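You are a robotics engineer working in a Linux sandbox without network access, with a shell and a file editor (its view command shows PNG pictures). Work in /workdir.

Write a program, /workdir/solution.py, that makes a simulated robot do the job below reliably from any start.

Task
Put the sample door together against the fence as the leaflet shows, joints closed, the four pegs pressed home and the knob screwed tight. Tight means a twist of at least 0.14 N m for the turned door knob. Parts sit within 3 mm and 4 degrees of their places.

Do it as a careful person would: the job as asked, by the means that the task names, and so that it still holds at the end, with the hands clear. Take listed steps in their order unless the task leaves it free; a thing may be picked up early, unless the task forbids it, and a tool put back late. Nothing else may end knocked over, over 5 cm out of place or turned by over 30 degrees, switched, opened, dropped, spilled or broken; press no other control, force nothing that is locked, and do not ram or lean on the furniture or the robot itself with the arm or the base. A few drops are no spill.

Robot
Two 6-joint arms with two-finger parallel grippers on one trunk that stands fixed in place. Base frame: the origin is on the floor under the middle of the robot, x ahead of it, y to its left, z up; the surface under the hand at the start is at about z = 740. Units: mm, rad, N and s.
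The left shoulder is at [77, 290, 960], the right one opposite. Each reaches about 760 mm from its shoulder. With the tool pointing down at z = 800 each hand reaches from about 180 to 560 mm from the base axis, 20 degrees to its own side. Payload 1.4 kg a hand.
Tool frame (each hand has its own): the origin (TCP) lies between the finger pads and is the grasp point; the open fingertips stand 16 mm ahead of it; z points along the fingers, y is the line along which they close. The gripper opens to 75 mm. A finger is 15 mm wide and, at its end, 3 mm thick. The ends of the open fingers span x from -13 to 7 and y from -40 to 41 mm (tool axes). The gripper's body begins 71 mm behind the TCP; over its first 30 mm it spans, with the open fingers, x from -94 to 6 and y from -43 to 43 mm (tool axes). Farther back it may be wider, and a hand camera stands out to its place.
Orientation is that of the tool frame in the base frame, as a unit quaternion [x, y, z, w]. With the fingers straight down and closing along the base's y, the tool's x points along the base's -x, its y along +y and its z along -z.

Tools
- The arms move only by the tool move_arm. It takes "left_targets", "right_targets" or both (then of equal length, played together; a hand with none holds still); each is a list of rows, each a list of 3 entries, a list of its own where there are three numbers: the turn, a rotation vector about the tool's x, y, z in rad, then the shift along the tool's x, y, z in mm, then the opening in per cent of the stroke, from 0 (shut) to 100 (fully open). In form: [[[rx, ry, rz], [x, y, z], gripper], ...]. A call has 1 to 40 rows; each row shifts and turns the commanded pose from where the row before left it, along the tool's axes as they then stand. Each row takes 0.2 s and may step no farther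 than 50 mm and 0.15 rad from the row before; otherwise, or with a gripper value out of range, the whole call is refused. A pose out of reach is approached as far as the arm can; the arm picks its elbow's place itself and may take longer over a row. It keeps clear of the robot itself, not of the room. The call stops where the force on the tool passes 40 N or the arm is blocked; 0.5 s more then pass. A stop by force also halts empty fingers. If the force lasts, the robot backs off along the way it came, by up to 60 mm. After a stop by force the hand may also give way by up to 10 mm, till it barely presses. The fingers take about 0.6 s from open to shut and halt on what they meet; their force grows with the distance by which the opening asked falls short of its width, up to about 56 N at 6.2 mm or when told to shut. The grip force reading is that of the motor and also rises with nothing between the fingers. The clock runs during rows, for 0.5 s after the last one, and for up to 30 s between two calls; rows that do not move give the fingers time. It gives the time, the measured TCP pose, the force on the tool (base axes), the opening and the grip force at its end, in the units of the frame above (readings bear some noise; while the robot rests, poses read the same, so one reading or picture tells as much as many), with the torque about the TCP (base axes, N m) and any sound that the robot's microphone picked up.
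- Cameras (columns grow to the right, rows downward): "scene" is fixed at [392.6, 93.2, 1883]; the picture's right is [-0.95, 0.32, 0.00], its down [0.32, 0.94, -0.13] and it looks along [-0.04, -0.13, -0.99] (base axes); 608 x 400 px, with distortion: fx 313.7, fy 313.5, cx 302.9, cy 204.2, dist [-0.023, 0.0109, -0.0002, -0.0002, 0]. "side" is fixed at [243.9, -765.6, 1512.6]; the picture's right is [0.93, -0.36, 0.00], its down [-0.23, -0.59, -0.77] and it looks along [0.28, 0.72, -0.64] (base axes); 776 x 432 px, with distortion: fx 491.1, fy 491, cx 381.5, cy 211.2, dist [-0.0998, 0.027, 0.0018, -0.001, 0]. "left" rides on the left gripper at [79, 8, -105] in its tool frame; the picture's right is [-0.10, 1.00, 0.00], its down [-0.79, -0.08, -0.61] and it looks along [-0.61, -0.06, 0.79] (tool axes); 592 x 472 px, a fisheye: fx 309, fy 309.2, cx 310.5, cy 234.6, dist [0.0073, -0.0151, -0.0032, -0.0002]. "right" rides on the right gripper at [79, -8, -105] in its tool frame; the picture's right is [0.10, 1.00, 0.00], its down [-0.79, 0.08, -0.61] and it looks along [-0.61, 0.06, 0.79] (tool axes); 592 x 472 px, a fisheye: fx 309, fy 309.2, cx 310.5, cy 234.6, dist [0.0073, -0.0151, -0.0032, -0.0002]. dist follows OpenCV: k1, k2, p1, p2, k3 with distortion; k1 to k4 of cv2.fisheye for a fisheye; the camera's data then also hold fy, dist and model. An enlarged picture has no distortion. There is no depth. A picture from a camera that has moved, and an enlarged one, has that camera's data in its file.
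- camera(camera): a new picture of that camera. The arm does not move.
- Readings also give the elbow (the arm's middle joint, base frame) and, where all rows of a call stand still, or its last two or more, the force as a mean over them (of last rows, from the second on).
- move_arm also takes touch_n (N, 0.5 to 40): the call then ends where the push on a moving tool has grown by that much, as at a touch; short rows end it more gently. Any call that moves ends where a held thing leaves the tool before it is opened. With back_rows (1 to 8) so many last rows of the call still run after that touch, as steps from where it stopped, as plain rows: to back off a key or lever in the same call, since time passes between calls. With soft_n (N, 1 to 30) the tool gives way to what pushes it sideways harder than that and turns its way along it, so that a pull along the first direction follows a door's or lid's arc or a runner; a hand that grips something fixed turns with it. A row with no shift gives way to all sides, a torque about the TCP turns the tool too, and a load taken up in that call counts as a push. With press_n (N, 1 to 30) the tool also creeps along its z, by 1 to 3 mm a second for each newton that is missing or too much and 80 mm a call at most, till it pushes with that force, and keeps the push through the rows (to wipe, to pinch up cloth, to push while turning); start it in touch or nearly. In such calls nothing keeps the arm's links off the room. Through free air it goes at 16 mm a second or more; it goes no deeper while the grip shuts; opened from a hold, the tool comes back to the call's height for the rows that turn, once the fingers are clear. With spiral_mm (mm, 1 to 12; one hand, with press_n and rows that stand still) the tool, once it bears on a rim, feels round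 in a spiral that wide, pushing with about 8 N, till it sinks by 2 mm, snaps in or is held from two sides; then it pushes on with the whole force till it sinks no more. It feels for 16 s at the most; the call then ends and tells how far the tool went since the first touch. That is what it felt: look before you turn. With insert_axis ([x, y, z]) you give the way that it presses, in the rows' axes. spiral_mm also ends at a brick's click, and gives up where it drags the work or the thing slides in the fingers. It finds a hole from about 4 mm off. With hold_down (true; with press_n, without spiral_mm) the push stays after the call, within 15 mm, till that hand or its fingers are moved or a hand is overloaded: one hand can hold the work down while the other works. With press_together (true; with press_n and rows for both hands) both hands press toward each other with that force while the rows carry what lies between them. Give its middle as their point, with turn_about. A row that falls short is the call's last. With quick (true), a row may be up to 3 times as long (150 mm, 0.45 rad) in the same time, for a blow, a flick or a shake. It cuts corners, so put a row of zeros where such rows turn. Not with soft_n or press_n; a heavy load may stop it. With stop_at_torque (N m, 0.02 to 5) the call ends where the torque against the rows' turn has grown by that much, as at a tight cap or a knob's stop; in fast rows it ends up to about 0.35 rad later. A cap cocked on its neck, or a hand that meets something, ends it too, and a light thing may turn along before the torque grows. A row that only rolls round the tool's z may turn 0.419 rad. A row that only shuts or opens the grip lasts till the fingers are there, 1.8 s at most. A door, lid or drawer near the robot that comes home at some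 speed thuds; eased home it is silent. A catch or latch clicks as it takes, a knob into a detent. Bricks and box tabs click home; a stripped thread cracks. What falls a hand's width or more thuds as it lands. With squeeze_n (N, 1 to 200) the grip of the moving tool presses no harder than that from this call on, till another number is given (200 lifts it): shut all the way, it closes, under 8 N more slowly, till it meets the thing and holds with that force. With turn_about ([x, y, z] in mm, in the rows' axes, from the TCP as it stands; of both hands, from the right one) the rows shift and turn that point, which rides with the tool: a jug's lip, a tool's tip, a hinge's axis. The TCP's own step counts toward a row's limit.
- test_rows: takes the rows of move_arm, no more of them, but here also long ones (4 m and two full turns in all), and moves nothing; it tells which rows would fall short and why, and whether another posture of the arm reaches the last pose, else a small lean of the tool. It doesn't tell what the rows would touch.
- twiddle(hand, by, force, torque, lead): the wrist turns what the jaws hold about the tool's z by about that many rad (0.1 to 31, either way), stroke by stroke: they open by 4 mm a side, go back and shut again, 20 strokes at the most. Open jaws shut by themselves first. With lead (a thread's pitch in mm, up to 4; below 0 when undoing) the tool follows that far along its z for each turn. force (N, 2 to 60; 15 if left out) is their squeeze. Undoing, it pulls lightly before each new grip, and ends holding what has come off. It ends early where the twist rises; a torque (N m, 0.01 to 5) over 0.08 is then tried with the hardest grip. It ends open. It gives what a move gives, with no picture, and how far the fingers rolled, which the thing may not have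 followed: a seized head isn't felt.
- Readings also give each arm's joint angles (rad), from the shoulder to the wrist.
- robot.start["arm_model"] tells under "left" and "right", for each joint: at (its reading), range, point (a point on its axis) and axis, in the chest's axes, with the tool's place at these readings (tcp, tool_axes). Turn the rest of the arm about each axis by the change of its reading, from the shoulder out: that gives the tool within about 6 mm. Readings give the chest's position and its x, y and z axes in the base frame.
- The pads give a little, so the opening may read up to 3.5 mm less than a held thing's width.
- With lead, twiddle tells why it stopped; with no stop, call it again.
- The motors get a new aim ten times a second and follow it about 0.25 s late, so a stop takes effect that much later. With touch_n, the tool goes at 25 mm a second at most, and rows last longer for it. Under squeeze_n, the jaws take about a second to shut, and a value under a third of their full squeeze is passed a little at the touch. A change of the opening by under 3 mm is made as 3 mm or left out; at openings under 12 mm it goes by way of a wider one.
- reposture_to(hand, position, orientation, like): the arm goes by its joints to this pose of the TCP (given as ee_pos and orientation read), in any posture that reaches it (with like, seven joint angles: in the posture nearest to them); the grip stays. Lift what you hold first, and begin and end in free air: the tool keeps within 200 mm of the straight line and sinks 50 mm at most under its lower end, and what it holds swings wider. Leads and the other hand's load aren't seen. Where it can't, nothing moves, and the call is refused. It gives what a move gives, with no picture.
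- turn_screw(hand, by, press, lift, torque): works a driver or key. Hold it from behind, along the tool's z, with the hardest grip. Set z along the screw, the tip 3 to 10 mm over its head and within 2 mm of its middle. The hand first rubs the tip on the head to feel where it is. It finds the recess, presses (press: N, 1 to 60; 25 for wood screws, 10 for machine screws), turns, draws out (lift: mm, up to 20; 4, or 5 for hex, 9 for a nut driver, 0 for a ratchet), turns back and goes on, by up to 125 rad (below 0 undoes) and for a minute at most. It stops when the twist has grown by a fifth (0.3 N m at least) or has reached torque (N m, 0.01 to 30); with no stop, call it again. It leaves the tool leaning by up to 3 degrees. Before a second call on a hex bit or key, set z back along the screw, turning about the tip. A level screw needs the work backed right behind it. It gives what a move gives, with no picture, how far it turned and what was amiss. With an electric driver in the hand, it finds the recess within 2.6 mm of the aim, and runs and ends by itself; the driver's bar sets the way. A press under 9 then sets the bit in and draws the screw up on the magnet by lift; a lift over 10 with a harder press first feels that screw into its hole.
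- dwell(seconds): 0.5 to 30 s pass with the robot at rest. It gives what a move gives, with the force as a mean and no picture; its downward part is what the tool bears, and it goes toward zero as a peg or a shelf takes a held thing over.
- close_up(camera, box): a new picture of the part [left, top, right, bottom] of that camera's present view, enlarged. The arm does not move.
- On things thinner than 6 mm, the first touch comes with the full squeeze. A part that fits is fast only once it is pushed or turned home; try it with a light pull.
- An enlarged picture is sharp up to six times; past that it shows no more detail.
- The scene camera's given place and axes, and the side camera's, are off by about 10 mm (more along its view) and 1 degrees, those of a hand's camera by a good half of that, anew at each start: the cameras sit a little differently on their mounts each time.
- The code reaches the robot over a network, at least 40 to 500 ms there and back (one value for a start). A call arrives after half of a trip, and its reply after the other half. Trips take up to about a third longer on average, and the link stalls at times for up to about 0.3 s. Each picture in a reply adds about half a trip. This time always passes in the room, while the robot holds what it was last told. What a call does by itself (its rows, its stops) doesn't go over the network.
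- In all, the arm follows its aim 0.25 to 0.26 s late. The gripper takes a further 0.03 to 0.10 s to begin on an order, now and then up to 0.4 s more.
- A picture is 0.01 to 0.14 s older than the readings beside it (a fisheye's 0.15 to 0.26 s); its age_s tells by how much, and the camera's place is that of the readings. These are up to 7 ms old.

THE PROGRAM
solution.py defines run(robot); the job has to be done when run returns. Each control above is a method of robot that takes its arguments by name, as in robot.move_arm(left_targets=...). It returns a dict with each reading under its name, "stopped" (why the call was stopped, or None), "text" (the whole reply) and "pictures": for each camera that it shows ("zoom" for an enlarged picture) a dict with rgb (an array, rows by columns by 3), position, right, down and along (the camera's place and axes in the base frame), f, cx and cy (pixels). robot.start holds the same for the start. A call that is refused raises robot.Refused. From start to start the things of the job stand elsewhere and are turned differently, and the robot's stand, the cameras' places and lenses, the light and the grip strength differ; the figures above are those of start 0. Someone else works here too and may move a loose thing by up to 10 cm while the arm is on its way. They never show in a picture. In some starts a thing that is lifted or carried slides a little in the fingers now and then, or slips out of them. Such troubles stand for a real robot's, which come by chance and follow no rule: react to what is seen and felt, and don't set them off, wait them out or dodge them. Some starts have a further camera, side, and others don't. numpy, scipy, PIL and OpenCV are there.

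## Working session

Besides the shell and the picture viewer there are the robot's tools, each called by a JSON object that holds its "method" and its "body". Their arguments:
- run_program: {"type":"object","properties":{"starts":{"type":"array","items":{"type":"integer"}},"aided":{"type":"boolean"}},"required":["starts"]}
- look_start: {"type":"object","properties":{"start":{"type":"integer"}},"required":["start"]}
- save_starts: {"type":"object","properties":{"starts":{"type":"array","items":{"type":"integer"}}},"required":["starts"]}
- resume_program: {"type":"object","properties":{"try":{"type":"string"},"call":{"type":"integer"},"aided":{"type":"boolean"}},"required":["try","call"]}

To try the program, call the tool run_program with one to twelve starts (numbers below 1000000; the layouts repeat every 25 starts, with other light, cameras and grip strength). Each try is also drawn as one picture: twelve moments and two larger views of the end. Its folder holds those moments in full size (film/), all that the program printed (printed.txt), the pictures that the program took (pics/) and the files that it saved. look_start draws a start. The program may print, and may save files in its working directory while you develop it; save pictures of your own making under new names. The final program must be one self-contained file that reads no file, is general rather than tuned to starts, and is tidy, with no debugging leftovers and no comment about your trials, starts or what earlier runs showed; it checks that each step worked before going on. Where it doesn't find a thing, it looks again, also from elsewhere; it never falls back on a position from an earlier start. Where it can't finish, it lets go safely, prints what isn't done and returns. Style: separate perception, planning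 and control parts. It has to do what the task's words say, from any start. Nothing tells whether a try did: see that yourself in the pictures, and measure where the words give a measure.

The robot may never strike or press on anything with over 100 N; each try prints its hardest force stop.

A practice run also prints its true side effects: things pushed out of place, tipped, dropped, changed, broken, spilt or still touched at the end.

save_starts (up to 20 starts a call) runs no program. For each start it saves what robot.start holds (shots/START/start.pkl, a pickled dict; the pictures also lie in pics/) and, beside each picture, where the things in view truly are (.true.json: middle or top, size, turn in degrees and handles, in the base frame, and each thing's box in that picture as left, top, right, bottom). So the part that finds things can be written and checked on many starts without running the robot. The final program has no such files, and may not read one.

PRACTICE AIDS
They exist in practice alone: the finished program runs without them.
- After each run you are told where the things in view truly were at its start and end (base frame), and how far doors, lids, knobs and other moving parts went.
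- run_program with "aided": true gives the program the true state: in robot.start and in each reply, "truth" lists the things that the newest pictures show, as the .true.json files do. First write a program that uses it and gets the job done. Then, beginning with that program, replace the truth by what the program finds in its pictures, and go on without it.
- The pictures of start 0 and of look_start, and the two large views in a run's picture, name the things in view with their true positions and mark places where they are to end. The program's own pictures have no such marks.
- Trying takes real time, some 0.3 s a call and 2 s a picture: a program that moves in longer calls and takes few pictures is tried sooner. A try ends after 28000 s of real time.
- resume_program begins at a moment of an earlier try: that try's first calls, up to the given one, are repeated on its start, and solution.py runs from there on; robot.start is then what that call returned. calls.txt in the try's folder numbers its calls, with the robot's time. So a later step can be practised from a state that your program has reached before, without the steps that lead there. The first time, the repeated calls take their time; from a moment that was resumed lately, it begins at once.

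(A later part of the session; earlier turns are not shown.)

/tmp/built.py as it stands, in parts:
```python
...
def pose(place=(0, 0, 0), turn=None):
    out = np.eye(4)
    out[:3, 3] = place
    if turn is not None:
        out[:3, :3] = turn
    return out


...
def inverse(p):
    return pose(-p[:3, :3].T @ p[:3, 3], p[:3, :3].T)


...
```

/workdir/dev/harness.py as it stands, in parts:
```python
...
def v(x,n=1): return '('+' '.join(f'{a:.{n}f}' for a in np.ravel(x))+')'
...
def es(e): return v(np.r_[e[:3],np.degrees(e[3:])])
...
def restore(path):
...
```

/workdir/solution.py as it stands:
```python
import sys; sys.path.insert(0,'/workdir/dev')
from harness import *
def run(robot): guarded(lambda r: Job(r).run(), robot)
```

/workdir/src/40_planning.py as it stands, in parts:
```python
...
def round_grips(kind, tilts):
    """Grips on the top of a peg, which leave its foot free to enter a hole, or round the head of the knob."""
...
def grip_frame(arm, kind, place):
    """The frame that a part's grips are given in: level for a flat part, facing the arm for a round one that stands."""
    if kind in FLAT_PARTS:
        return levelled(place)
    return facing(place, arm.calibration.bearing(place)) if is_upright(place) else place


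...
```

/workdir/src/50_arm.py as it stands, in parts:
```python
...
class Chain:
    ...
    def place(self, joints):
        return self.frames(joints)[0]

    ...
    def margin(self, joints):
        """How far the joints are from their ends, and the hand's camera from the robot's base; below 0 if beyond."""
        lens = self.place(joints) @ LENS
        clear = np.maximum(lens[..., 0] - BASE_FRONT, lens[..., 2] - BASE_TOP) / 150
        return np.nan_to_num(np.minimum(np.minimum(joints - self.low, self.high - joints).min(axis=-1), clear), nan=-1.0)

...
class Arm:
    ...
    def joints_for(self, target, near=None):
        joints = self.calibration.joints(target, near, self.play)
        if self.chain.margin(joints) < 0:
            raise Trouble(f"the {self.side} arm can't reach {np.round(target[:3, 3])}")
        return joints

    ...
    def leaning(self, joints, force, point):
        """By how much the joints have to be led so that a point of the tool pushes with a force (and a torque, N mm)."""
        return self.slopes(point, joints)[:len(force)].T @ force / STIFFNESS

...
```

{"method": "run_program", "body": {"starts": [3,11,0,8,12,15], "aided": true}}

```text
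start 3: the program ran to its end; ended at 941 s after 500 calls; force stops 0; side effects: none; picture: runs/031_start3/film.png
truly, at the start (base frame, mm): tongued stile middle [375.0, -282.0, 771.0], turned 88.0 degrees; tenoned rail middle [550.0, -185.0, 766.0], turned -90.0 degrees; tenoned rail middle [550.0, -260.0, 766.0], turned -90.0 degrees; tongued board middle [381.0, 306.0, 766.0], turned 117.0 degrees; tongued board middle [479.0, 373.0, 766.0], turned -90.0 degrees; tongued board middle [548.0, 325.0, 766.0], turned -90.0 degrees; tongued board middle [622.0, 325.0, 766.0], turned -90.0 degrees; walnut peg middle [515.0, -355.0, 776.0], turned 0.0 degrees; walnut peg middle [553.0, -355.0, 776.0], turned 0.0 degrees; walnut peg middle [591.0, -355.0, 776.0], turned 0.0 degrees; walnut peg middle [629.0, -355.0, 776.0], turned 0.0 degrees; turned door knob middle [446.0, -312.0, 771.0], turned -101.0 degrees; sample door kit board middle [510.0, 20.0, 755.0], turned -90.0 degrees; grooved stile middle [622.0, 20.0, 766.0], turned -90.0 degrees
truly, at the end (base frame, mm): tongued stile middle [443.0, 19.0, 771.0], turned 90.0 degrees; tenoned rail middle [531.0, 130.0, 766.0], turned 90.0 degrees; tenoned rail middle [531.0, -92.0, 766.0], turned -90.0 degrees; tongued board middle [588.0, 19.0, 766.0], turned -90.0 degrees; tongued board middle [552.0, 19.0, 766.0], turned -90.0 degrees; tongued board middle [516.0, 19.0, 766.0], turned -90.0 degrees; tongued board middle [480.0, 20.0, 766.0], turned -90.0 degrees; walnut peg middle [553.0, -355.0, 776.0], turned 0.0 degrees; walnut peg middle [591.0, -355.0, 776.0], turned 0.0 degrees; walnut peg middle [629.0, -355.0, 776.0], turned 0.0 degrees; turned door knob middle [446.0,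 -312.0, 771.0], turned -100.0 degrees
While squaring the rails for the tongued stile: the left arm stopped short: stopped in row 2 (left hand): the held thing left the tool; the commanded pose is now the measured one.
While squaring the rails for the tongued stile: the left arm stopped short: stopped in row 2 (left hand): the held thing left the tool; the commanded pose is now the measured one.
While pressing peg 1 home: the right arm stopped short: stopped in row 7 (right hand): the arm was blocked; the commanded pose is now the measured one.
While pressing peg 1 home: no hand can take the peg.
While pressing peg 1 home: no hand can take the peg.
While pressing peg 1 home: no hand can take the peg.
While pressing peg 1 home: no hand can take the peg.
While pressing peg 1 home: no hand can take the peg.
While pressing peg 1 home: no hand can take the peg.
While pressing peg 1 home: no hand can take the peg.
While pressing peg 1 home: no hand can take the peg.
Not done: pressing peg 1 home and the steps after it.
real 1532 s, cpu 102 s, looks 105

start 11: the program ran to its end; ended at 1705 s after 910 calls; force stops 0; side effects: none; picture: runs/031_start11/film.png
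truly, at the start (base frame, mm): tongued stile middle [344.0, -325.0, 771.0], turned 90.0 degrees; tenoned rail middle [500.0, -235.0, 766.0], turned -90.0 degrees; tenoned rail middle [500.0, -310.0, 766.0], turned -90.0 degrees; tongued board middle [350.0, 275.0, 766.0], turned -90.0 degrees; tongued board middle [424.0, 275.0, 766.0], turned -90.0 degrees; tongued board middle [498.0, 275.0, 766.0], turned -90.0 degrees; tongued board middle [572.0, 275.0, 766.0], turned -90.0 degrees; walnut peg middle [465.0, -405.0, 776.0], turned 0.0 degrees; walnut peg middle [503.0, -405.0, 776.0], turned 0.0 degrees; walnut peg middle [541.0, -405.0, 776.0], turned 0.0 degrees; walnut peg middle [579.0, -405.0, 776.0], turned 0.0 degrees; turned door knob middle [413.0, -386.0, 771.0], turned -163.0 degrees; sample door kit board middle [460.0, -30.0, 755.0], turned -90.0 degrees; grooved stile middle [572.0, -30.0, 766.0], turned -90.0 degrees
truly, at the end (base frame, mm): tongued stile middle [393.0, -29.0, 771.0], turned 90.0 degrees; tenoned rail middle [481.0, 82.0, 766.0], turned 90.0 degrees; tenoned rail middle [481.0, -140.0, 766.0], turned -90.0 degrees; tongued board middle [538.0, -29.0, 766.0], turned -90.0 degrees; tongued board middle [502.0, -29.0, 766.0], turned -90.0 degrees; tongued board middle [466.0, -29.0, 766.0], turned -90.0 degrees; tongued board middle [430.0, -28.0, 766.0], turned -90.0 degrees; walnut peg middle [567.0, -139.0, 777.0], turned 33.0 degrees; walnut peg middle [567.0, 81.0, 777.0], turned 63.0 degrees; walnut peg middle [396.0, -139.0, 777.0], turned 40.0 degrees; walnut peg middle [396.0, 81.0, 777.0], turned 61.0 degrees; turned door knob middle [390.0, -29.0, 789.0], turned -4.0 degrees
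While squaring the rails for the tongued stile: the right arm stopped short: stopped in row 2 (right hand): the held thing left the tool; the commanded pose is now the measured one.
While pressing peg 2 home: the left hand is held back by [ 8. -5. 10.] mm.
While pressing peg 2 home: the left hand is held back by [ 2. -3.  4.] mm.
The door is finished.
real 2786 s, cpu 141 s, looks 212

start 0: the program ran to its end; ended at 1410 s after 824 calls; force stops 0; side effects: none; picture: runs/031_start0/film.png
truly, at the start (base frame, mm): tongued stile middle [344.0, -275.0, 771.0], turned 90.0 degrees; tenoned rail middle [500.0, -185.0, 766.0], turned -90.0 degrees; tenoned rail middle [600.0, -297.0, 766.0], turned -94.0 degrees; tongued board middle [350.0, 325.0, 766.0], turned -90.0 degrees; tongued board middle [424.0, 325.0, 766.0], turned -90.0 degrees; tongued board middle [498.0, 325.0, 766.0], turned -90.0 degrees; tongued board middle [572.0, 325.0, 766.0], turned -90.0 degrees; walnut peg middle [465.0, -355.0, 776.0], turned 0.0 degrees; walnut peg middle [503.0, -355.0, 776.0], turned 0.0 degrees; walnut peg middle [541.0, -355.0, 776.0], turned 0.0 degrees; walnut peg middle [579.0, -355.0, 776.0], turned 0.0 degrees; turned door knob middle [419.0, -318.0, 771.0], turned 63.0 degrees; sample door kit board middle [460.0, 20.0, 755.0], turned -90.0 degrees; grooved stile middle [572.0, 20.0, 766.0], turned -90.0 degrees
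truly, at the end (base frame, mm): tongued stile middle [392.0, 22.0, 771.0], turned 90.0 degrees; tenoned rail middle [481.0, -90.0, 766.0], turned -91.0 degrees; tenoned rail middle [481.0, 132.0, 766.0], turned 89.0 degrees; tongued board middle [537.0, 20.0, 766.0], turned -90.0 degrees; tongued board middle [501.0, 21.0, 766.0], turned -90.0 degrees; tongued board middle [465.0, 21.0, 766.0], turned -90.0 degrees; tongued board middle [429.0, 22.0, 766.0], turned -90.0 degrees; walnut peg middle [567.0, -90.0, 777.0], turned 36.0 degrees; walnut peg middle [567.0, 130.0, 777.0], turned 62.0 degrees; walnut peg middle [396.0, -88.0, 777.0], turned 43.0 degrees; walnut peg middle [396.0, 132.0, 778.0], turned 77.0 degrees; turned door knob middle [390.0, 22.0, 789.0], turned -139.0 degrees
The door is finished.
real 2522 s, cpu 133 s, looks 199

start 8: the program ran to its end; ended at 1732 s after 953 calls; force stops 0; side effects: none; picture: runs/031_start8/film.png
truly, at the start (base frame, mm): tongued stile middle [394.0, -375.0, 771.0], turned 90.0 degrees; tenoned rail middle [550.0, -285.0, 766.0], turned -90.0 degrees; tenoned rail middle [550.0, -360.0, 766.0], turned -90.0 degrees; tongued board middle [352.0, -65.0, 763.0], turned -73.0 degrees; tongued board middle [474.0, 225.0, 766.0], turned -90.0 degrees; tongued board middle [548.0, 225.0, 766.0], turned -90.0 degrees; tongued board middle [622.0, 225.0, 766.0], turned -90.0 degrees; walnut peg middle [515.0, -455.0, 776.0], turned 0.0 degrees; walnut peg middle [553.0, -455.0, 776.0], turned 0.0 degrees; walnut peg middle [591.0, -455.0, 776.0], turned 0.0 degrees; walnut peg middle [629.0, -455.0, 776.0], turned 0.0 degrees; turned door knob middle [472.0, -463.0, 771.0], turned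 116.0 degrees; sample door kit board middle [510.0, -80.0, 755.0], turned -90.0 degrees; grooved stile middle [622.0, -80.0, 766.0], turned -90.0 degrees
truly, at the end (base frame, mm): tongued stile middle [443.0, -80.0, 771.0], turned 90.0 degrees; tenoned rail middle [531.0, 31.0, 766.0], turned 90.0 degrees; tenoned rail middle [531.0, -191.0, 766.0], turned -90.0 degrees; tongued board middle [588.0, -80.0, 766.0], turned -90.0 degrees; tongued board middle [552.0, -79.0, 766.0], turned -90.0 degrees; tongued board middle [516.0, -79.0, 766.0], turned -90.0 degrees; tongued board middle [480.0, -79.0, 766.0], turned -90.0 degrees; walnut peg middle [617.0, -190.0, 777.0], turned 28.0 degrees; walnut peg middle [616.0, 30.0, 778.0], turned 71.0 degrees; walnut peg middle [446.0, -190.0, 777.0], turned 30.0 degrees; walnut peg middle [446.0, 30.0, 777.0], turned 54.0 degrees; turned door knob middle [440.0, -80.0, 789.0], turned -85.0 degrees
truly, parts that move: brown carton left bottom flap turns from 90 (shut) to 0 (open) degrees: 0 at the start, 0 to 0 on the way, 0 at the end; brown carton front bottom flap turns from 90 (shut) to 0 (open) degrees: 0 at the start, 0 to 0 on the way, 0 at the end
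While squaring the rails for the tongued stile: the right arm stopped short: stopped in row 2 (right hand): the held thing left the tool; the commanded pose is now the measured one.
The door is finished.
real 2969 s, cpu 152 s, looks 226

start 12: the program ran to its end; ended at 1322 s after 830 calls; force stops 0; side effects: none; picture: runs/031_start12/film.png
truly, at the start (base frame, mm): tongued stile middle [348.0, -283.0, 767.0], turned -79.0 degrees; tenoned rail middle [550.0, -135.0, 766.0], turned -90.0 degrees; tenoned rail middle [550.0, -210.0, 766.0], turned -90.0 degrees; tongued board middle [400.0, 375.0, 766.0], turned -90.0 degrees; tongued board middle [453.0, 413.0, 766.0], turned -90.0 degrees; tongued board middle [548.0, 375.0, 766.0], turned -90.0 degrees; tongued board middle [622.0, 375.0, 766.0], turned -90.0 degrees; walnut peg middle [515.0, -305.0, 776.0], turned 0.0 degrees; walnut peg middle [553.0, -305.0, 776.0], turned 0.0 degrees; walnut peg middle [591.0, -305.0, 776.0], turned 0.0 degrees; walnut peg middle [629.0, -305.0, 776.0], turned 0.0 degrees; turned door knob middle [483.0, -267.0, 771.0], turned -60.0 degrees; sample door kit board middle [510.0, 70.0, 755.0], turned -90.0 degrees; grooved stile middle [622.0, 70.0, 766.0], turned -90.0 degrees
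truly, at the end (base frame, mm): tongued stile middle [413.0, 52.0, 771.0], turned 89.0 degrees; tenoned rail middle [531.0, 182.0, 766.0], turned 89.0 degrees; tenoned rail middle [532.0, -42.0, 766.0], turned -90.0 degrees; tongued board middle [588.0, 69.0, 766.0], turned -90.0 degrees; tongued board middle [552.0, 69.0, 766.0], turned -90.0 degrees; tongued board middle [516.0, 69.0, 766.0], turned -90.0 degrees; tongued board middle [480.0, 69.0, 766.0], turned -90.0 degrees; walnut peg middle [515.0, -305.0, 776.0], turned 0.0 degrees; walnut peg middle [553.0, -305.0, 776.0], turned 0.0 degrees; walnut peg middle [591.0, -305.0, 776.0], turned 0.0 degrees; walnut peg middle [629.0, -305.0, 776.0], turned 0.0 degrees; turned door knob middle [483.0, -267.0, 771.0], turned -60.0 degrees
While laying the left rail: the left arm stopped short: stopped in row 8 (left hand): the held thing left the tool; the commanded pose is now the measured one.
While laying board 1: the left arm stopped short: stopped in row 20 (left hand): the held thing left the tool; the commanded pose is now the measured one.
While squaring the rails for the tongued stile: the left arm stopped short: stopped in row 2 (left hand): the held thing left the tool; the commanded pose is now the measured one.
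Not done: pushing the tongued stile home and the steps after it.
real 2643 s, cpu 184 s, looks 242

start 15: the program ran to its end; ended at 1205 s after 714 calls; force stops 0; side effects: none; picture: runs/031_start15/film.png
truly, at the start (base frame, mm): tongued stile middle [394.0, -275.0, 771.0], turned 90.0 degrees; tenoned rail middle [550.0, -185.0, 766.0], turned -90.0 degrees; tenoned rail middle [550.0, -260.0, 766.0], turned -90.0 degrees; tongued board middle [333.0, 236.0, 749.0], turned -91.0 degrees; tongued board middle [474.0, 325.0, 766.0], turned -90.0 degrees; tongued board middle [548.0, 325.0, 766.0], turned -90.0 degrees; tongued board middle [622.0, 325.0, 766.0], turned -90.0 degrees; walnut peg middle [515.0, -355.0, 776.0], turned 0.0 degrees; walnut peg middle [553.0, -355.0, 776.0], turned 0.0 degrees; walnut peg middle [591.0, -355.0, 776.0], turned 0.0 degrees; walnut peg middle [629.0, -355.0, 776.0], turned 0.0 degrees; turned door knob middle [460.0, -364.0, 771.0], turned -177.0 degrees; sample door kit board middle [510.0, 20.0, 755.0], turned -90.0 degrees; grooved stile middle [622.0, 20.0, 766.0], turned -90.0 degrees
truly, at the end (base frame, mm): tongued stile middle [443.0, 19.0, 771.0], turned 90.0 degrees; tenoned rail middle [531.0, 131.0, 766.0], turned 90.0 degrees; tenoned rail middle [531.0, -91.0, 766.0], turned -90.0 degrees; tongued board middle [588.0, 19.0, 766.0], turned -90.0 degrees; tongued board middle [552.0, 19.0, 766.0], turned -90.0 degrees; tongued board middle [516.0, 20.0, 766.0], turned -90.0 degrees; tongued board middle [480.0, 20.0, 766.0], turned -90.0 degrees; walnut peg middle [617.0, -90.0, 777.0], turned 33.0 degrees; walnut peg middle [617.0, 130.0, 777.0], turned 60.0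 degrees; walnut peg middle [475.0, -92.0, 779.0], turned -42.0 degrees; walnut peg middle [446.0, -91.0, 777.0], turned 39.0 degrees; turned door knob middle [460.0, -364.0, 771.0], turned -177.0 degrees
While clearing the board out of the way: the right arm can't reach [-177.  179.   68.].
While squaring the rails for the tongued stile: the left arm stopped short: stopped in row 2 (left hand): the held thing left the tool; the commanded pose is now the measured one.
While pressing peg 3 home: the peg isn't home.
While pressing peg 3 home: the peg isn't home.
While pressing peg 4 home: no hand can take the peg.
While pressing peg 4 home: no hand can take the peg.
While pressing peg 4 home: no hand can take the peg.
While pressing peg 4 home: no hand can take the peg.
While pressing peg 4 home: no hand can take the peg.
While pressing peg 4 home: no hand can take the peg.
While pressing peg 4 home: no hand can take the peg.
While pressing peg 4 home: no hand can take the peg.
While pressing peg 4 home: no hand can take the peg.
Not done: pressing peg 4 home and the steps after it.
real 2044 s, cpu 132 s, looks 160
```

```bash
cd /workdir
grep -vE "DOOR" runs/031_start3/log.txt | awk '/pressing peg 1/{f=1} f' | cut -c1-230 | head -70
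```

```text
[403] ===== pressing peg 1 home t=796 real=1278
[403] fetch peg right grip (-11.9 0.0 37.8 -0.0 35.0) open 24 final True
[403] fetch peg right grip (-11.9 0.0 37.8 -0.0 35.0) open 24 final True
[404] swing r (-6.7 -373.5 67.8 -7.3 35.0) err (-0.6 -5.4 0.4 -0.4 -0.4 -0.6)
[405] look #95 r (-7.9 -368.4 66.0 -6.9 34.2) sh 0.76/672 d(-1.8 -0.3 -1.5 0.2 0.3 -0.2) n1 | peg (7.0 -375.4 2.0 -0.0 0.0) 0.78/59 T(-2.0 0.4 -0.5 90.0 0.0)
[405] inspect peg (7.0 -375.4 2.0 -0.0 0.0)
[407] line (-4.8 -373.9 61.8 -7.3 35.0) err (0.2 -1.8 -0.5 -0.1 -0.1 0.0) F(0.0 1.1 1.0)
[408] look #96 r (-5.2 -373.0 62.4 -7.5 34.9) sh 0.75/648 d(-0.2 -0.9 0.1 0.0 -0.0 -0.1) n1 | peg (7.1 -375.3 2.0 -0.0 0.0) 0.80/56 T(-2.1 0.3 -0.5 90.0 0.0)
[409] line (-4.7 -373.8 39.8 -7.3 35.0) err (-0.9 0.3 -0.5 -0.1 0.0 0.1) F(0.0 0.2 1.1)
[411] look #97 r (-3.5 -374.1 39.9 -7.4 35.3) sh 0.76/476 d(-0.3 0.1 -0.4 0.0 0.0 0.0) n1 | peg (6.8 -375.4 1.6 -7.3 0.1) 0.35/26 T(-1.8 0.4 0.9 91.0 0.0)
[411] pick peg opening 6.6 force 51.7
[412] line (-3.5 -374.1 59.9 -7.4 35.3) err (-0.7 -0.2 -0.5 -0.1 0.1 -0.0) F(-0.7 0.2 -1.9) load (7.5 -375.2 22.1 -7.2 0.2)
[413] line (-2.7 -374.0 89.3 -7.4 35.3) err (-0.9 -0.5 -2.5 -0.0 0.1 -0.1) F(0.4 0.9 -2.5) load (8.5 -374.7 53.5 -7.2 0.3)
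[414] swing r (97.2 -114.3 89.3 21.1 35.3) err (-1.4 5.3 -3.2 -0.2 0.4 0.6)
[415] look #98 r (98.1 -120.7 91.9 20.4 35.6) sh 0.92/465 d(-0.5 -1.1 -0.7 -0.0 0.2 -0.1) n1 | peg (108.2 -117.0 54.1 20.5 0.3) 0.65/51 T(-3.1 -1.0 1.4 119.0 0.0)
[416] line (97.1 -114.2 61.4 21.1 35.3) err (-2.2 1.5 -1.8 0.0 0.1 0.2) F(1.0 -0.9 1.7) load (109.3 -112.0 25.3 21.0 0.1)
[417] look #99 r (98.9 -116.0 62.6 20.8 35.3) sh 0.89/418 d(-0.4 -0.3 -0.5 0.0 0.1 -0.0) n1 | peg (108.9 -112.2 24.9 21.0 0.1) 0.63/52 T(-2.9 -0.8 1.6 120.0 0.0)
[423] settle 6x left (0.8 0.3 1.3 -0.2 -0.9 0.0)
[424] look #100 r (96.9 -114.3 56.7 21.0 34.3) sh 0.92/398 d(-1.0 0.0 -1.3 0.0 0.2 -0.0) n1 | peg (105.9 -110.4 18.3 21.2 1.0) 0.69/51 T(-2.2 -0.5 1.2 121.0 1.0)
[430] settle 6x left (0.8 0.2 1.4 -0.1 -0.6 -0.3)
[431] look #101 r (98.0 -113.9 58.3 21.4 34.6) sh 0.92/399 d(-0.3 0.1 -0.2 0.0 0.0 0.0) n1 | peg (106.0 -110.5 18.1 21.6 0.5) 0.63/54 T(-2.2 -0.5 2.4 121.0 1.0)
[432] settle 1x left (-0.2 0.3 0.9 0.0 0.0 -0.8)
[433] dip 6.6 -> (106.5 -111.0 14.1 22.0 0.5)
[434] look #102 r (99.0 -113.8 55.3 21.9 34.7) sh 0.91/399 d(0.6 0.4 1.1 0.0 -0.2 0.0) n1 | peg (106.9 -110.5 14.8 22.1 0.3) 0.68/41 T(-1.0 -0.5 3.7 122.0 0.0)
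[435] line (99.0 -113.7 51.3 21.0 35.0) err (-1.2 -1.1 -1.6 -0.2 0.1 -0.4) F(0.4 -0.4 1.7) load (108.4 -109.1 12.4 21.6 0.2)
[436] line (99.0 -113.7 48.9 21.0 35.0) err (-1.0 -1.0 -1.1 -0.1 0.0 -0.4) F(-1.3 -1.3 1.2) load (108.2 -109.3 9.5 21.6 0.1)
[437] line (99.0 -113.7 46.0 21.0 35.0) err (-1.2 -1.2 -0.5 -0.2 0.0 -0.3) F(1.3 0.1 1.3) load (108.4 -109.1 6.0 21.5 0.2)
[438] line (99.0 -113.7 42.5 21.0 35.0) err (-1.2 -1.3 -0.7 -0.1 -0.0 -0.3) F(0.5 0.9 1.2) load (108.3 -109.1 2.8 21.5 0.1)
[439] line (99.0 -113.7 39.5 21.0 35.0) err (-1.3 -1.0 -1.6 -0.2 0.0 -0.2) F(0.5 0.6 1.7) load (108.5 -109.3 0.6 21.4 0.2)
[440] line (99.0 -113.7 39.5 21.0 35.0) err (-1.1 -0.8 -1.5 -0.2 0.3 -0.0) F(5.0 2.7 -0.2) load (108.5 -109.5 0.5 21.3 0.4)
[441] line (99.0 -113.7 39.5 21.0 35.0) err (0.1 0.0 1.7 -0.0 0.0 -0.1) F(-1.3 -0.3 5.6) load (107.1 -110.4 -2.7 21.4 0.1) f(0 0 -4)
[442] line (99.0 -113.7 39.5 21.0 35.0) err (0.9 0.1 -0.1 0.0 -0.1 -0.1) F(-0.8 -0.4 -0.7) load (106.2 -110.6 -0.9 21.4 0.1) f(0 0 -4)
[443] line (99.0 -113.7 39.5 21.0 35.0) err (0.9 0.0 2.6 0.1 -0.3 0.0) F(-3.3 -0.9 8.3) load (106.0 -110.5 -3.7 21.2 0.3) f(1 0 -8)
[444] line (99.0 -113.7 39.5 21.0 35.0) err (0.6 0.5 2.2 0.0 0.1 -0.1) F(3.7 1.4 6.1) load (106.6 -110.9 -3.2 21.3 0.1) f(1 0 -8)
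[445] line (99.0 -113.7 39.5 21.0 35.0) err (2.3 0.9 5.0 0.4 -1.0 -0.1) F(-3.8 -1.2 11.8) load (104.1 -111.6 -6.2 21.3 1.1) f(1 0 -12)
[446] line (99.0 -113.7 39.5 21.0 35.0) err (1.3 0.4 4.4 0.1 -0.4 -0.1) F(3.3 2.6 9.1) load (105.6 -110.9 -5.5 21.3 0.5) f(1 0 -12)
[447] move_arm [('heard', 'snap')]
[447] line (99.0 -113.7 39.5 21.0 35.0) err (3.3 1.1 7.2 0.2 -0.6 0.1) F(3.9 2.2 10.7) load (103.4 -111.7 -8.3 21.1 0.6) f(2 0 -16)
[448] move_arm {} STOP: stopped in row 7 (right hand): the arm was blocked; the commanded pose is now the measured one [('t', 867.8), ('stops so far', 1)]
[448] line TROUBLE the right arm stopped short: stopped in row 7 (right hand): the arm was blocked; the commanded pose is now the measured one
[451] line (98.0 -113.9 67.9 21.1 34.9) err (2.8 1.1 6.9 0.5 -1.2 -0.1) F(-0.4 -0.3 -2.7)
[452] look #103 r (95.1 -115.3 60.5 21.2 33.5) sh 0.87/472 d(-0.1 -0.2 -0.5 0.0 0.1 -0.1) n1 | peg (106.2 -110.7 -2.0 21.4 0.0) 0.62/52 T(-0.2 -0.3 4.5 121.0 0.0)
[453] line (95.1 -115.3 67.9 21.2 33.5) err (1.3 -1.2 0.8 -0.4 -0.4 -0.2) F(0.9 -0.1 -1.7)
[454] swing r (-322.3 -505.1 232.0 -59.1 1.3) err (3.7 0.9 -1.2 0.3 -0.4 -0.9)
[458] survey grooved(113.3 -0.5 0.0 -0.2 0.0) peg(43.2 -375.2 2.0 0.0 0.0) peg(81.0 -375.3 2.0 0.0 0.0) peg(118.9 -375.2 2.0 0.0 0.0) knob(-64.0 -332.4 0.0 -0.0 0.0) rail(21.9 -111.2 -0.0 -0.2 0.0) rail(22.7 110.8 -0.0 179.8 0.0) 
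[459] swing l (-111.3 -1.2 68.0 -0.2 32.0) err (-5.7 -2.7 -2.5 0.4 0.1 -0.5)
[460] look #104 l (-106.3 1.6 69.6 0.2 32.0) sh 0.78/1439 d(-0.6 0.1 -0.9 0.1 0.1 -0.1) n1 | tongued (-70.1 -0.9 0.0 -0.1 0.0) 0.87/402 T(-0.4 -0.1 -0.5 0.0 0.0)
[460] inspect tongued stile (-70.1 -0.9 0.0 -0.1 0.0)
[462] line (-109.5 -0.8 21.5 -0.1 32.0) err (-1.9 0.4 -0.5 0.3 0.3 -0.3) F(0.7 0.4 2.3)
[464] settle 2x left (0.4 -0.6 0.1 0.1 -0.4 -0.1)
[465] line (-103.5 -0.4 21.5 -0.0 32.0) err (2.1 2.5 -1.0 0.2 0.1 0.2) F(-3.8 2.2 0.1)
[466] line (-104.6 -0.4 21.5 -0.0 32.0) err (-1.2 0.6 -1.5 0.1 0.4 -0.2) F(-8.4 -0.8 2.6) f(8 0 0)
[467] line (-109.3 -1.1 25.5 0.2 32.0) err (-1.6 -2.1 0.1 0.0 0.2 -0.1) F(3.0 -1.9 -0.4)
[468] line (-107.7 1.1 68.0 0.3 32.2) err (-1.5 1.1 -1.0 0.2 0.3 0.1) F(-0.4 0.3 -2.8)
[469] look #105 l (-106.3 -0.3 68.9 0.2 32.5) sh 0.79/1408 d(-0.1 -0.2 -0.1 -0.0 -0.0 -0.0) n1 | tongued (-69.7 -0.9 0.0 -0.0 0.0) 0.87/403 T(0.2 -0.1 -0.5 0.0 0.0)
[469] ===== pressing peg 1 home t=906 real=1472
[469] fetch peg None
[472] swing l (-331.5 473.3 227.8 57.4 1.1) err (0.0 1.2 1.2 0.2 -0.2 0.1)
[476] survey grooved(113.7 -0.5 0.0 -0.5 0.0) peg(43.2 -375.2 2.0 0.0 0.0) peg(81.0 -375.2 2.0 0.0 0.0) peg(118.9 -375.2 2.0 0.0 0.0) knob(-64.0 -332.4 0.0 -0.0 0.0) rail(21.7 -110.7 -0.0 -0.5 0.0) rail(23.7 111.3 0.0 179.5 0.0) b
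[476] fetch peg None
[480] survey grooved(113.7 -0.5 0.0 -0.5 0.0) peg(43.2 -375.2 2.0 0.0 0.0) peg(81.0 -375.2 2.0 0.0 0.0) peg(118.9 -375.2 2.0 0.0 0.0) knob(-64.0 -332.4 0.0 -0.0 0.0) rail(21.7 -110.7 -0.0 -0.5 0.0) rail(23.7 111.3 0.0 179.5 0.0) b
[480] fetch peg None
[484] survey grooved(113.7 -0.5 0.0 -0.5 0.0) peg(43.2 -375.2 2.0 0.0 0.0) peg(81.0 -375.2 2.0 0.0 0.0) peg(118.9 -375.2 2.0 0.0 0.0) knob(-64.0 -332.4 0.0 -0.0 0.0) rail(21.7 -110.7 -0.0 -0.5 0.0) rail(23.7 111.3 0.0 179.5 0.0) b
[484] fetch peg None
[488] survey grooved(113.7 -0.5 0.0 -0.5 0.0) peg(43.2 -375.2 2.0 0.0 0.0) peg(81.0 -375.2 2.0 0.0 0.0) peg(118.9 -375.2 2.0 0.0 0.0) knob(-64.0 -332.4 0.0 -0.0 0.0) rail(21.7 -110.7 -0.0 -0.5 0.0) rail(23.7 111.3 0.0 179.5 0.0) b
[488] fetch peg None
[492] survey grooved(113.7 -0.5 0.0 -0.5 0.0) peg(43.2 -375.2 2.0 0.0 0.0) peg(81.0 -375.2 2.0 0.0 0.0) peg(118.9 -375.2 2.0 0.0 0.0) knob(-64.0 -332.4 0.0 -0.0 0.0) rail(21.7 -110.7 -0.0 -0.5 0.0) rail(23.7 111.3 0.0 179.5 0.0) b
[492] fetch peg None
[496] survey grooved(113.7 -0.5 0.0 -0.5 0.0) peg(43.2 -375.2 2.0 0.0 0.0) peg(81.0 -375.2 2.0 0.0 0.0) peg(118.9 -375.2 2.0 0.0 0.0) knob(-64.0 -332.4 0.0 -0.0 0.0) rail(21.7 -110.7 -0.0 -0.5 0.0) rail(23.7 111.3 0.0 179.5 0.0) b
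[496] fetch peg None
```

```bash
cd /workdir && grep -E "heard" runs/031*/log.txt runs/025*/log.txt runs/030*/log.txt | cut -c1-160; grep -c . runs/031_start0/calls.txt; head -5 runs/031_start0/calls.txt | cut -c1-200; cat runs/031_start3/printed.txt | head -3
```

```text
runs/031_start0/log.txt:[466] move_arm [('heard', 'snap')]
runs/031_start0/log.txt:[577] move_arm [('heard', 'snap')]
runs/031_start0/log.txt:[624] move_arm [('heard', 'snap')]
runs/031_start11/log.txt:[483] move_arm [('heard', 'snap')]
runs/031_start11/log.txt:[631] move_arm [('heard', 'snap')]
runs/031_start11/log.txt:[662] move_arm [('heard', 'snap')]
runs/031_start11/log.txt:[715] move_arm [('heard', 'snap')]
runs/031_start15/log.txt:[466] move_arm [('heard', 'snap')]
runs/031_start15/log.txt:[525] move_arm [('heard', 'snap')]
runs/031_start15/log.txt:[659] move_arm [('heard', 'snap')]
runs/031_start3/log.txt:[447] move_arm [('heard', 'snap')]
runs/031_start8/log.txt:[552] move_arm [('heard', 'snap')]
runs/031_start8/log.txt:[676] move_arm [('heard', 'snap')]
runs/031_start8/log.txt:[760] move_arm [('heard', 'snap')]
824
1 4.6 s move_arm
2 8.0 s move_arm
3 8.1 s camera
4 8.5 s close_up
5 8.7 s close_up
While squaring the rails for the tongued stile: the left arm stopped short: stopped in row 2 (left hand): the held thing left the tool; the commanded pose is now the measured one.
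While squaring the rails for the tongued stile: the left arm stopped short: stopped in row 2 (left hand): the held thing left the tool; the commanded pose is now the measured one.
While pressing peg 1 home: the right arm stopped short: stopped in row 7 (right hand): the arm was blocked; the commanded pose is now the measured one.
```

View /workdir/runs/031_start3/film.png

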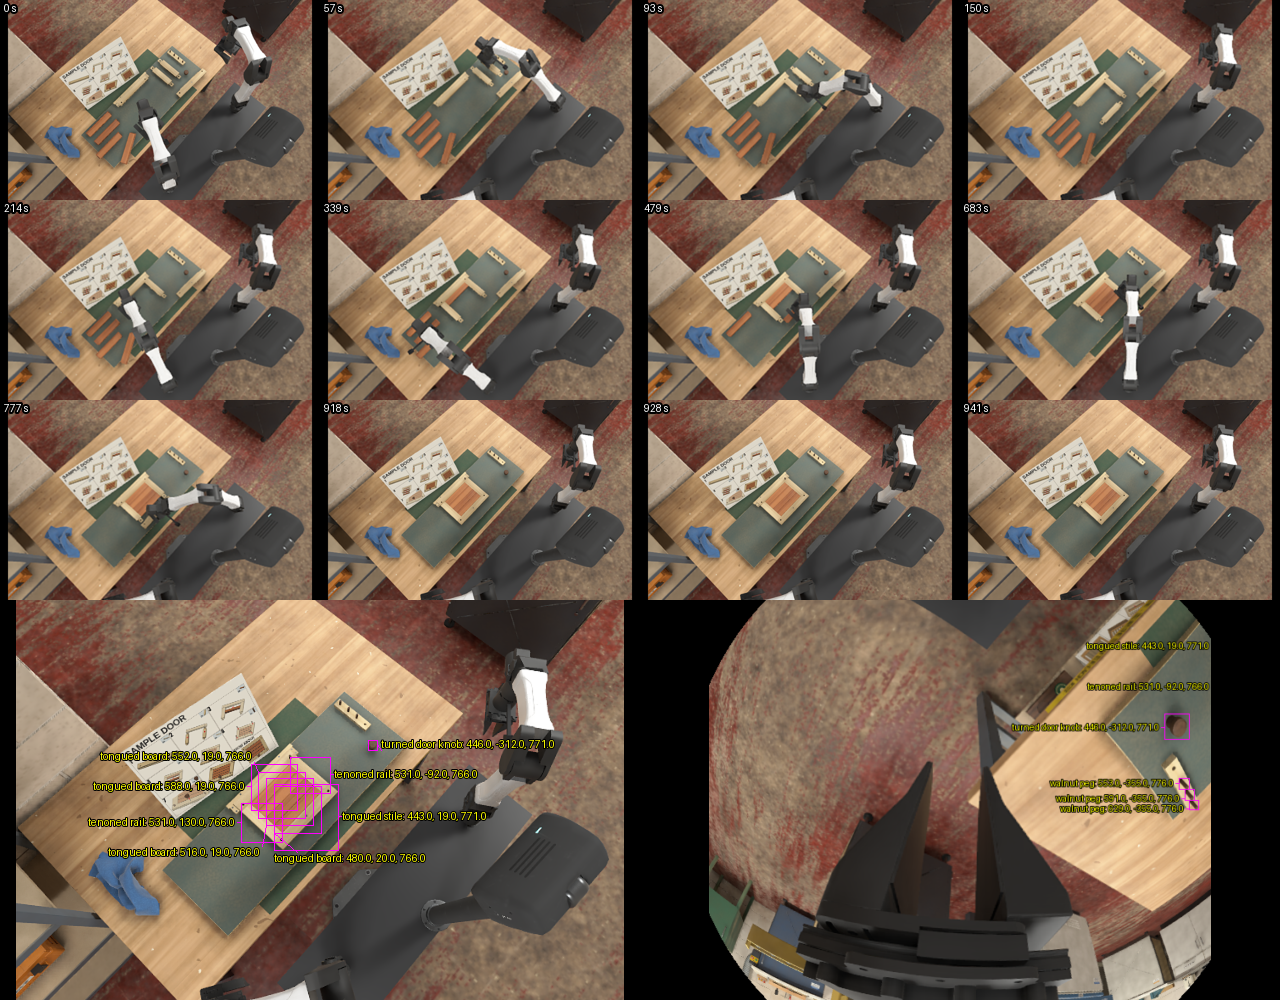

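```bash
cd /workdir && for s in 0 8 11 15; do echo "--- $s"; awk '/pressing peg 1/{f=1} /screwing/{f=0} f' runs/031_start$s/log.txt | grep -E "=====|heard|load .* f\(|TROUBLE" | sed -E 's/line \([^)]*\) //' | cut -c1-130 | awk '/heard/{print; next} /=====|TROUBLE/{print;next} {print}' | awk '{a[NR]=$0} END{for(i=1;i<=NR;i++) if(a[i]~/=====|heard|TROUBLE/||a[i-1]~/heard/||a[i+1]~/=====|TROUBLE/||i==NR) print a[i]}'; done; grep -n "heard" runs/025_start9/solution.py dev/harness.py | head -3; ls -la --time-style=full-iso runs/025_start9/log.txt
```

```text
--- 0
[340] ===== pressing peg 1 home t=647 real=1063
[466] move_arm [('heard', 'snap')]
[466] err (0.5 -0.5 -0.0 0.0 -0.3 0.0) F(-4.6 -3.5 17.5) load (106.1 -109.3 -1.0 22.7 0.3) f(2 0 -16)
[471] ===== pressing peg 2 home t=789 real=1380
[577] move_arm [('heard', 'snap')]
[577] err (2.0 -0.5 0.3 -0.2 -0.6 0.0) F(-2.3 0.7 15.7) load (104.3 110.5 -1.4 -18.9 0.7) f(1 0 -12)
[580] err (2.8 -1.1 1.0 -0.3 -0.4 0.1) F(1.5 -1.4 14.1) load (103.7 111.1 -2.1 -19.0 0.5) f(2 0 -16)
[585] ===== pushing the tongued stile home t=933 real=1672
[596] ===== pressing peg 3 home t=950 real=1697
[624] move_arm [('heard', 'snap')]
[624] err (0.7 -0.4 -1.8 0.1 -0.3 -0.2) F(-2.0 -1.4 18.4) load (-65.5 -109.2 0.8 32.2 0.3) f(1 0 -12)
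[625] err (0.8 -0.1 -1.5 0.2 -0.2 -0.1) F(-3.4 -1.1 22.3) load (-65.4 -109.5 0.5 32.1 0.3) f(2 0 -16)
[630] ===== pressing peg 4 home t=1001 real=1792
[680] err (1.9 1.3 -1.8 0.4 -0.4 -0.0) F(-3.6 -3.8 21.8) load (-67.8 109.3 0.7 51.6 0.6) f(2 0 -16)
--- 8
[452] ===== pressing peg 1 home t=869 real=1362
[552] move_arm [('heard', 'snap')]
[552] err (0.7 0.5 -0.1 0.2 -0.0 -0.0) F(-5.3 -0.7 21.4) load (105.9 -110.6 -0.9 10.5 0.2) f(2 0 -16)
[553] err (0.3 0.4 0.1 0.1 -0.3 0.1) F(-7.8 -1.3 18.5) load (106.1 -110.4 -1.1 10.4 0.3) f(2 0 -16)
[558] ===== pressing peg 2 home t=1009 real=1673
[632] err (2.3 -1.1 3.1 -0.2 -0.5 0.1) F(-2.4 0.7 9.7) load (104.3 111.3 -4.2 -27.3 0.6) f(2 0 -16)
[637] ===== pressing peg 3 home t=1136 real=1877
[676] move_arm [('heard', 'snap')]
[676] err (-1.5 0.2 -2.0 0.3 0.3 0.2) F(-8.2 -1.5 17.9) load (-62.7 -109.5 1.1 14.7 0.4) f(1 0 -12)
[677] err (-0.7 0.6 -1.3 0.3 0.4 0.2) F(-6.4 -2.1 23.0) load (-63.4 -110.0 0.4 14.6 0.5) f(2 0 -16)
[682] ===== pressing peg 4 home t=1209 real=2023
[760] move_arm [('heard', 'snap')]
[760] err (0.0 0.3 -0.4 0.3 0.0 0.1) F(-3.3 -1.3 11.7) load (-64.8 110.6 -0.6 38.8 0.3) f(1 0 -8)
[763] err (-0.1 1.1 0.4 0.0 0.4 0.0) F(-0.5 0.2 14.5) load (-64.4 109.9 -1.3 38.9 0.5) f(2 0 -16)
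--- 11
[368] ===== pressing peg 1 home t=765 real=1214
[483] move_arm [('heard', 'snap')]
[483] err (1.0 -0.5 -0.1 0.2 -0.1 0.0) F(-2.1 -0.5 15.7) load (105.4 -109.3 -1.0 17.5 0.2) f(1 0 -12)
[485] err (1.7 0.2 1.0 0.1 -0.1 -0.1) F(0.5 0.9 12.3) load (104.8 -110.0 -2.0 17.6 0.1) f(2 0 -16)
[490] ===== pressing peg 2 home t=918 real=1521
[529] settle TROUBLE the left hand is held back by [ 8. -5. 10.] mm
[529] pick TROUBLE the left hand is held back by [ 8. -5. 10.] mm
[547] ===== pressing peg 2 home t=1020 real=1666
[562] settle TROUBLE the left hand is held back by [ 2. -3.  4.] mm
[562] pick TROUBLE the left hand is held back by [ 2. -3.  4.] mm
[631] move_arm [('heard', 'snap')]
[635] ===== pressing peg 3 home t=1158 real=1865
[662] move_arm [('heard', 'snap')]
[662] err (-0.4 -0.4 -2.1 0.1 0.1 -0.2) F(-0.2 0.2 9.3) load (-65.2 -107.8 1.1 26.0 0.2) f(0 0 -4)
[665] err (0.1 0.0 -0.9 0.2 0.1 -0.1) F(-1.3 -1.3 21.0) load (-65.7 -108.4 -0.1 25.9 0.2) f(2 0 -16)
[670] ===== pushing the tongued stile home t=1217 real=1980
[679] ===== pressing peg 4 home t=1234 real=2004
[715] move_arm [('heard', 'snap')]
[715] err (-0.2 0.2 -1.0 0.1 0.1 0.1) F(-2.7 -3.5 9.5) load (-64.2 111.1 0.0 48.5 0.1) f(1 0 -8)
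[718] err (0.8 1.8 0.9 0.1 0.1 0.0) F(1.0 2.5 14.6) load (-65.2 109.6 -1.9 48.6 0.1) f(2 0 -16)
--- 15
[410] ===== pressing peg 1 home t=774 real=1255
[466] move_arm [('heard', 'snap')]
[466] err (1.5 0.3 1.6 0.1 -0.4 0.1) F(-2.7 -0.6 15.9) load (104.8 -110.7 -2.7 20.9 0.4) f(1 0 -12)
[469] err (3.4 1.1 3.3 0.1 -0.6 -0.1) F(2.8 2.7 13.5) load (102.9 -111.5 -4.4 21.1 0.7) f(2 0 -16)
[474] ===== pressing peg 2 home t=861 real=1428
[525] move_arm [('heard', 'snap')]
[525] err (0.4 -0.5 -1.2 -0.1 -0.2 0.0) F(-3.2 0.5 7.6) load (106.4 110.3 0.2 -16.9 0.2) f(0 0 -4)
[529] err (1.8 -1.4 1.8 -0.3 -0.4 -0.0) F(-5.6 0.0 17.9) load (104.8 111.4 -2.9 -16.9 0.6) f(2 0 -16)
[534] ===== pressing peg 3 home t=959 real=1608
[659] move_arm [('heard', 'snap')]
[659] err (0.8 0.9 1.1 0.0 -0.1 0.0) F(-1.8 -1.4 11.9) load (-65.2 -110.5 -2.1 29.2 0.1) f(1 0 -8)
[663] err (0.6 1.0 1.0 0.2 -0.2 -0.0) F(-0.6 -1.1 9.5) load (-65.1 -110.8 -2.0 29.3 0.3) f(2 0 -16)
[668] ===== pushing the tongued stile home t=1162 real=1978
[677] ===== pressing peg 4 home t=1178 real=1997
dev/harness.py:24:            elif any('heard' in a or 'sound' in a or 'reach' in a for a in out): log(name,[(a,b) for a,b in out.items() if 'heard' in a or 'sound' in a or 'reach' in a])
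-rw-r--r-- 1 agent agent 79431 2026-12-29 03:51:06.621649091 +0000 runs/025_start9/log.txt
```

```bash
cd /workdir
cat > /tmp/b.py <<'E'
import sys; sys.path.insert(0,'/workdir/dev')
from harness import *
for cp,tool,pt,F in (('031_start3/cp_403.pkl',(99,-113.7,39.5,21,35),None,16),('025_start9/cp_655.pkl',None,None,35)):
    j=restore(cp); arm=j.worker.arms[1]
    for hole,tilt in (((106,-110),35),((106,-110),45),((-64,-110),28),((-64,-110),20),((-64,-110),11)):
        g=[g for g in round_grips('peg',(tilt,))][0]; P=pose((*hole,3)); T=grip_frame(arm,'peg',P)@g.tool
        try: q=arm.joints_for(T)
        except Trouble: print(hole,tilt,'no'); continue
        pt=inverse(g.tool)[:3,3]; d=arm.leaning(q,np.array([0.1,0,-1])*F,pt); e=gap(arm.chain.place(q),arm.chain.place(q+d))
        print(cp,hole,tilt,F,'q',v(q,2),'dq',v(d,2),'off',es(e),'%.0f'%np.linalg.norm(e[:3]),'margin %.2f'%arm.chain.margin(q+d))
print(arm.chain.low,arm.chain.high)
E
python3 /tmp/b.py; awk -F'[][]' '$2>=676 && $2<=694' runs/030_start9/log.txt | grep line | cut -c1-200; grep -h -i "blocked" runs/0*/printed.txt runs/0*/log.txt | cut -c1-220 | head
```

```text
031_start3/cp_403.pkl (106, -110) 35 16 q (0.37 0.93 1.26 0.26 1.57 0.02) dq (-0.00 0.11 0.07 0.17 0.01 -0.00) off (-78.2 -34.3 -92.5 -7.9 18.6 -0.3) 126 margin 0.83
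031_start3/cp_403.pkl (106, -110) 45 16 q (0.37 0.83 1.55 -0.10 1.57 0.02) dq (-0.00 0.11 0.07 0.24 0.01 -0.00) off (-91.7 -39.5 -104.7 -9.3 22.1 -0.3) 145 margin 1.12
031_start3/cp_403.pkl (-64, -110) 28 16 q (0.52 0.50 1.98 0.09 1.57 0.02) dq (-0.00 0.08 0.05 0.13 0.02 -0.00) off (-55.9 -36.6 -52.1 -8.2 12.7 -0.3) 85 margin 0.62
031_start3/cp_403.pkl (-64, -110) 20 16 q (0.52 0.59 1.79 0.33 1.57 0.02) dq (-0.00 0.08 0.05 0.07 0.02 -0.00) off (-42.7 -29.1 -46.4 -6.5 9.7 -0.3) 69 margin 0.76
031_start3/cp_403.pkl (-64, -110) 11 16 q (0.52 0.72 1.55 0.60 1.57 0.02) dq (-0.00 0.08 0.04 0.01 0.01 -0.00) off (-26.6 -19.9 -43.2 -4.5 6.2 -0.2) 54 margin 0.93
025_start9/cp_655.pkl (106, -110) 35 35 q (0.29 0.98 1.19 0.38 1.62 0.07) dq (-0.01 0.24 0.14 0.30 -0.00 -0.00) off (-174.8 -54.3 -148.7 -11.0 37.4 -0.1) 236 margin 0.83
025_start9/cp_655.pkl (106, -110) 45 35 q (0.29 0.87 1.49 0.01 1.62 0.07) dq (-0.01 0.24 0.14 0.45 -0.00 -0.01) off (-214.8 -66.9 -157.8 -13.7 45.6 0.0) 275 margin 0.85
025_start9/cp_655.pkl (-64, -110) 28 35 q (0.40 0.51 1.99 0.17 1.62 0.06) dq (-0.01 0.17 0.10 0.20 0.00 -0.00) off (-116.2 -51.8 -77.3 -10.6 24.7 -0.2) 149 margin 0.36
025_start9/cp_655.pkl (-64, -110) 20 35 q (0.40 0.60 1.81 0.41 1.62 0.06) dq (-0.01 0.17 0.10 0.07 -0.00 -0.00) off (-83.2 -37.4 -75.9 -7.5 17.7 -0.3) 119 margin 0.59
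025_start9/cp_655.pkl (-64, -110) 11 35 q (0.40 0.72 1.58 0.67 1.62 0.06) dq (-0.01 0.17 0.08 -0.07 -0.00 0.00) off (-45.4 -21.1 -79.3 -4.0 9.6 -0.4) 94 margin 0.85
[-2.58 -1.54  0.5  -1.54  0.03 -2.06] [3.02 2.06 3.05 1.54 3.11 2.06]
[677] line (-70.7 -111.8 40.3 22.5 11.2) err (0.1 -0.0 -0.8 -0.0 -0.1 -0.0) F(0.4 -0.6 7.6) load (-65.2 -109.0 2.3 22.5 0.3) f(-0 -0 -2)
[679] line (-70.7 -111.8 40.3 22.5 11.2) err (0.1 0.1 -0.4 0.0 -0.1 0.1) F(-0.2 -0.7 9.6) load (-65.3 -109.2 1.9 22.4 0.4) f(-0 -0 -5)
[681] line (-70.7 -111.8 40.3 22.5 11.2) err (0.7 0.2 -0.2 -0.0 0.0 -0.0) F(3.1 0.1 9.5) load (-65.8 -109.1 1.8 22.5 0.3) f(-0 -0 -10)
[683] line (-70.7 -111.8 40.3 22.5 11.2) err (0.8 0.2 0.6 0.0 -0.1 0.0) F(-2.3 -2.3 15.4) load (-66.0 -109.3 0.9 22.5 0.4) f(-0 -0 -15)
[685] line (-70.7 -111.8 40.3 22.5 11.2) err (1.0 0.5 0.1 0.0 -0.2 0.0) F(-0.7 -0.6 12.7) load (-66.3 -109.5 1.3 22.5 0.4) f(-0 -0 -20)
[687] line (-70.7 -111.8 40.3 22.5 11.2) err (1.4 0.4 2.0 0.2 -0.4 0.0) F(-2.0 -2.1 26.9) load (-66.7 -109.5 -0.5 22.5 0.6) f(-0 -0 -25)
[689] line (-70.7 -111.8 40.3 22.5 11.2) err (3.9 1.4 4.1 0.1 -0.4 0.1) F(1.0 0.1 26.3) load (-69.2 -110.5 -2.5 22.4 0.6) f(-0 -0 -30)
[691] line (-70.7 -111.8 40.3 22.5 11.2) err (5.6 2.0 8.0 0.5 -1.4 0.0) F(-1.2 -0.8 29.0) load (-71.5 -111.3 -6.5 22.5 1.7) f(-0 -0 -35)
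lib.Trouble: the right arm stopped short: stopped in row 1 (right hand): the arm was blocked; the commanded pose is now the measured one
lib.Trouble: the right arm stopped short: stopped in row 5 (right hand): the arm was blocked; the commanded pose is now the measured one
While pressing peg 1 home: the right arm stopped short: stopped in row 7 (right hand): the arm was blocked; the commanded pose is now the measured one.
[52] move_arm {} STOP: stopped in row 1 (right hand): the arm was blocked; the commanded pose is now the measured one [('t', 108.5), ('stops so far', 1)]
[52] look TROUBLE the right arm stopped short: stopped in row 1 (right hand): the arm was blocked; the commanded pose is now the measured one
lib.Trouble: the right arm stopped short: stopped in row 1 (right hand): the arm was blocked; the commanded pose is now the measured one
[87] move_arm {} STOP: stopped in row 5 (right hand): the arm was blocked; the commanded pose is now the measured one [('t', 133.1), ('stops so far', 1)]
lib.Trouble: the right arm stopped short: stopped in row 5 (right hand): the arm was blocked; the commanded pose is now the measured one
[448] move_arm {} STOP: stopped in row 7 (right hand): the arm was blocked; the commanded pose is now the measured one [('t', 867.8), ('stops so far', 1)]
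[448] line TROUBLE the right arm stopped short: stopped in row 7 (right hand): the arm was blocked; the commanded pose is now the measured one
```

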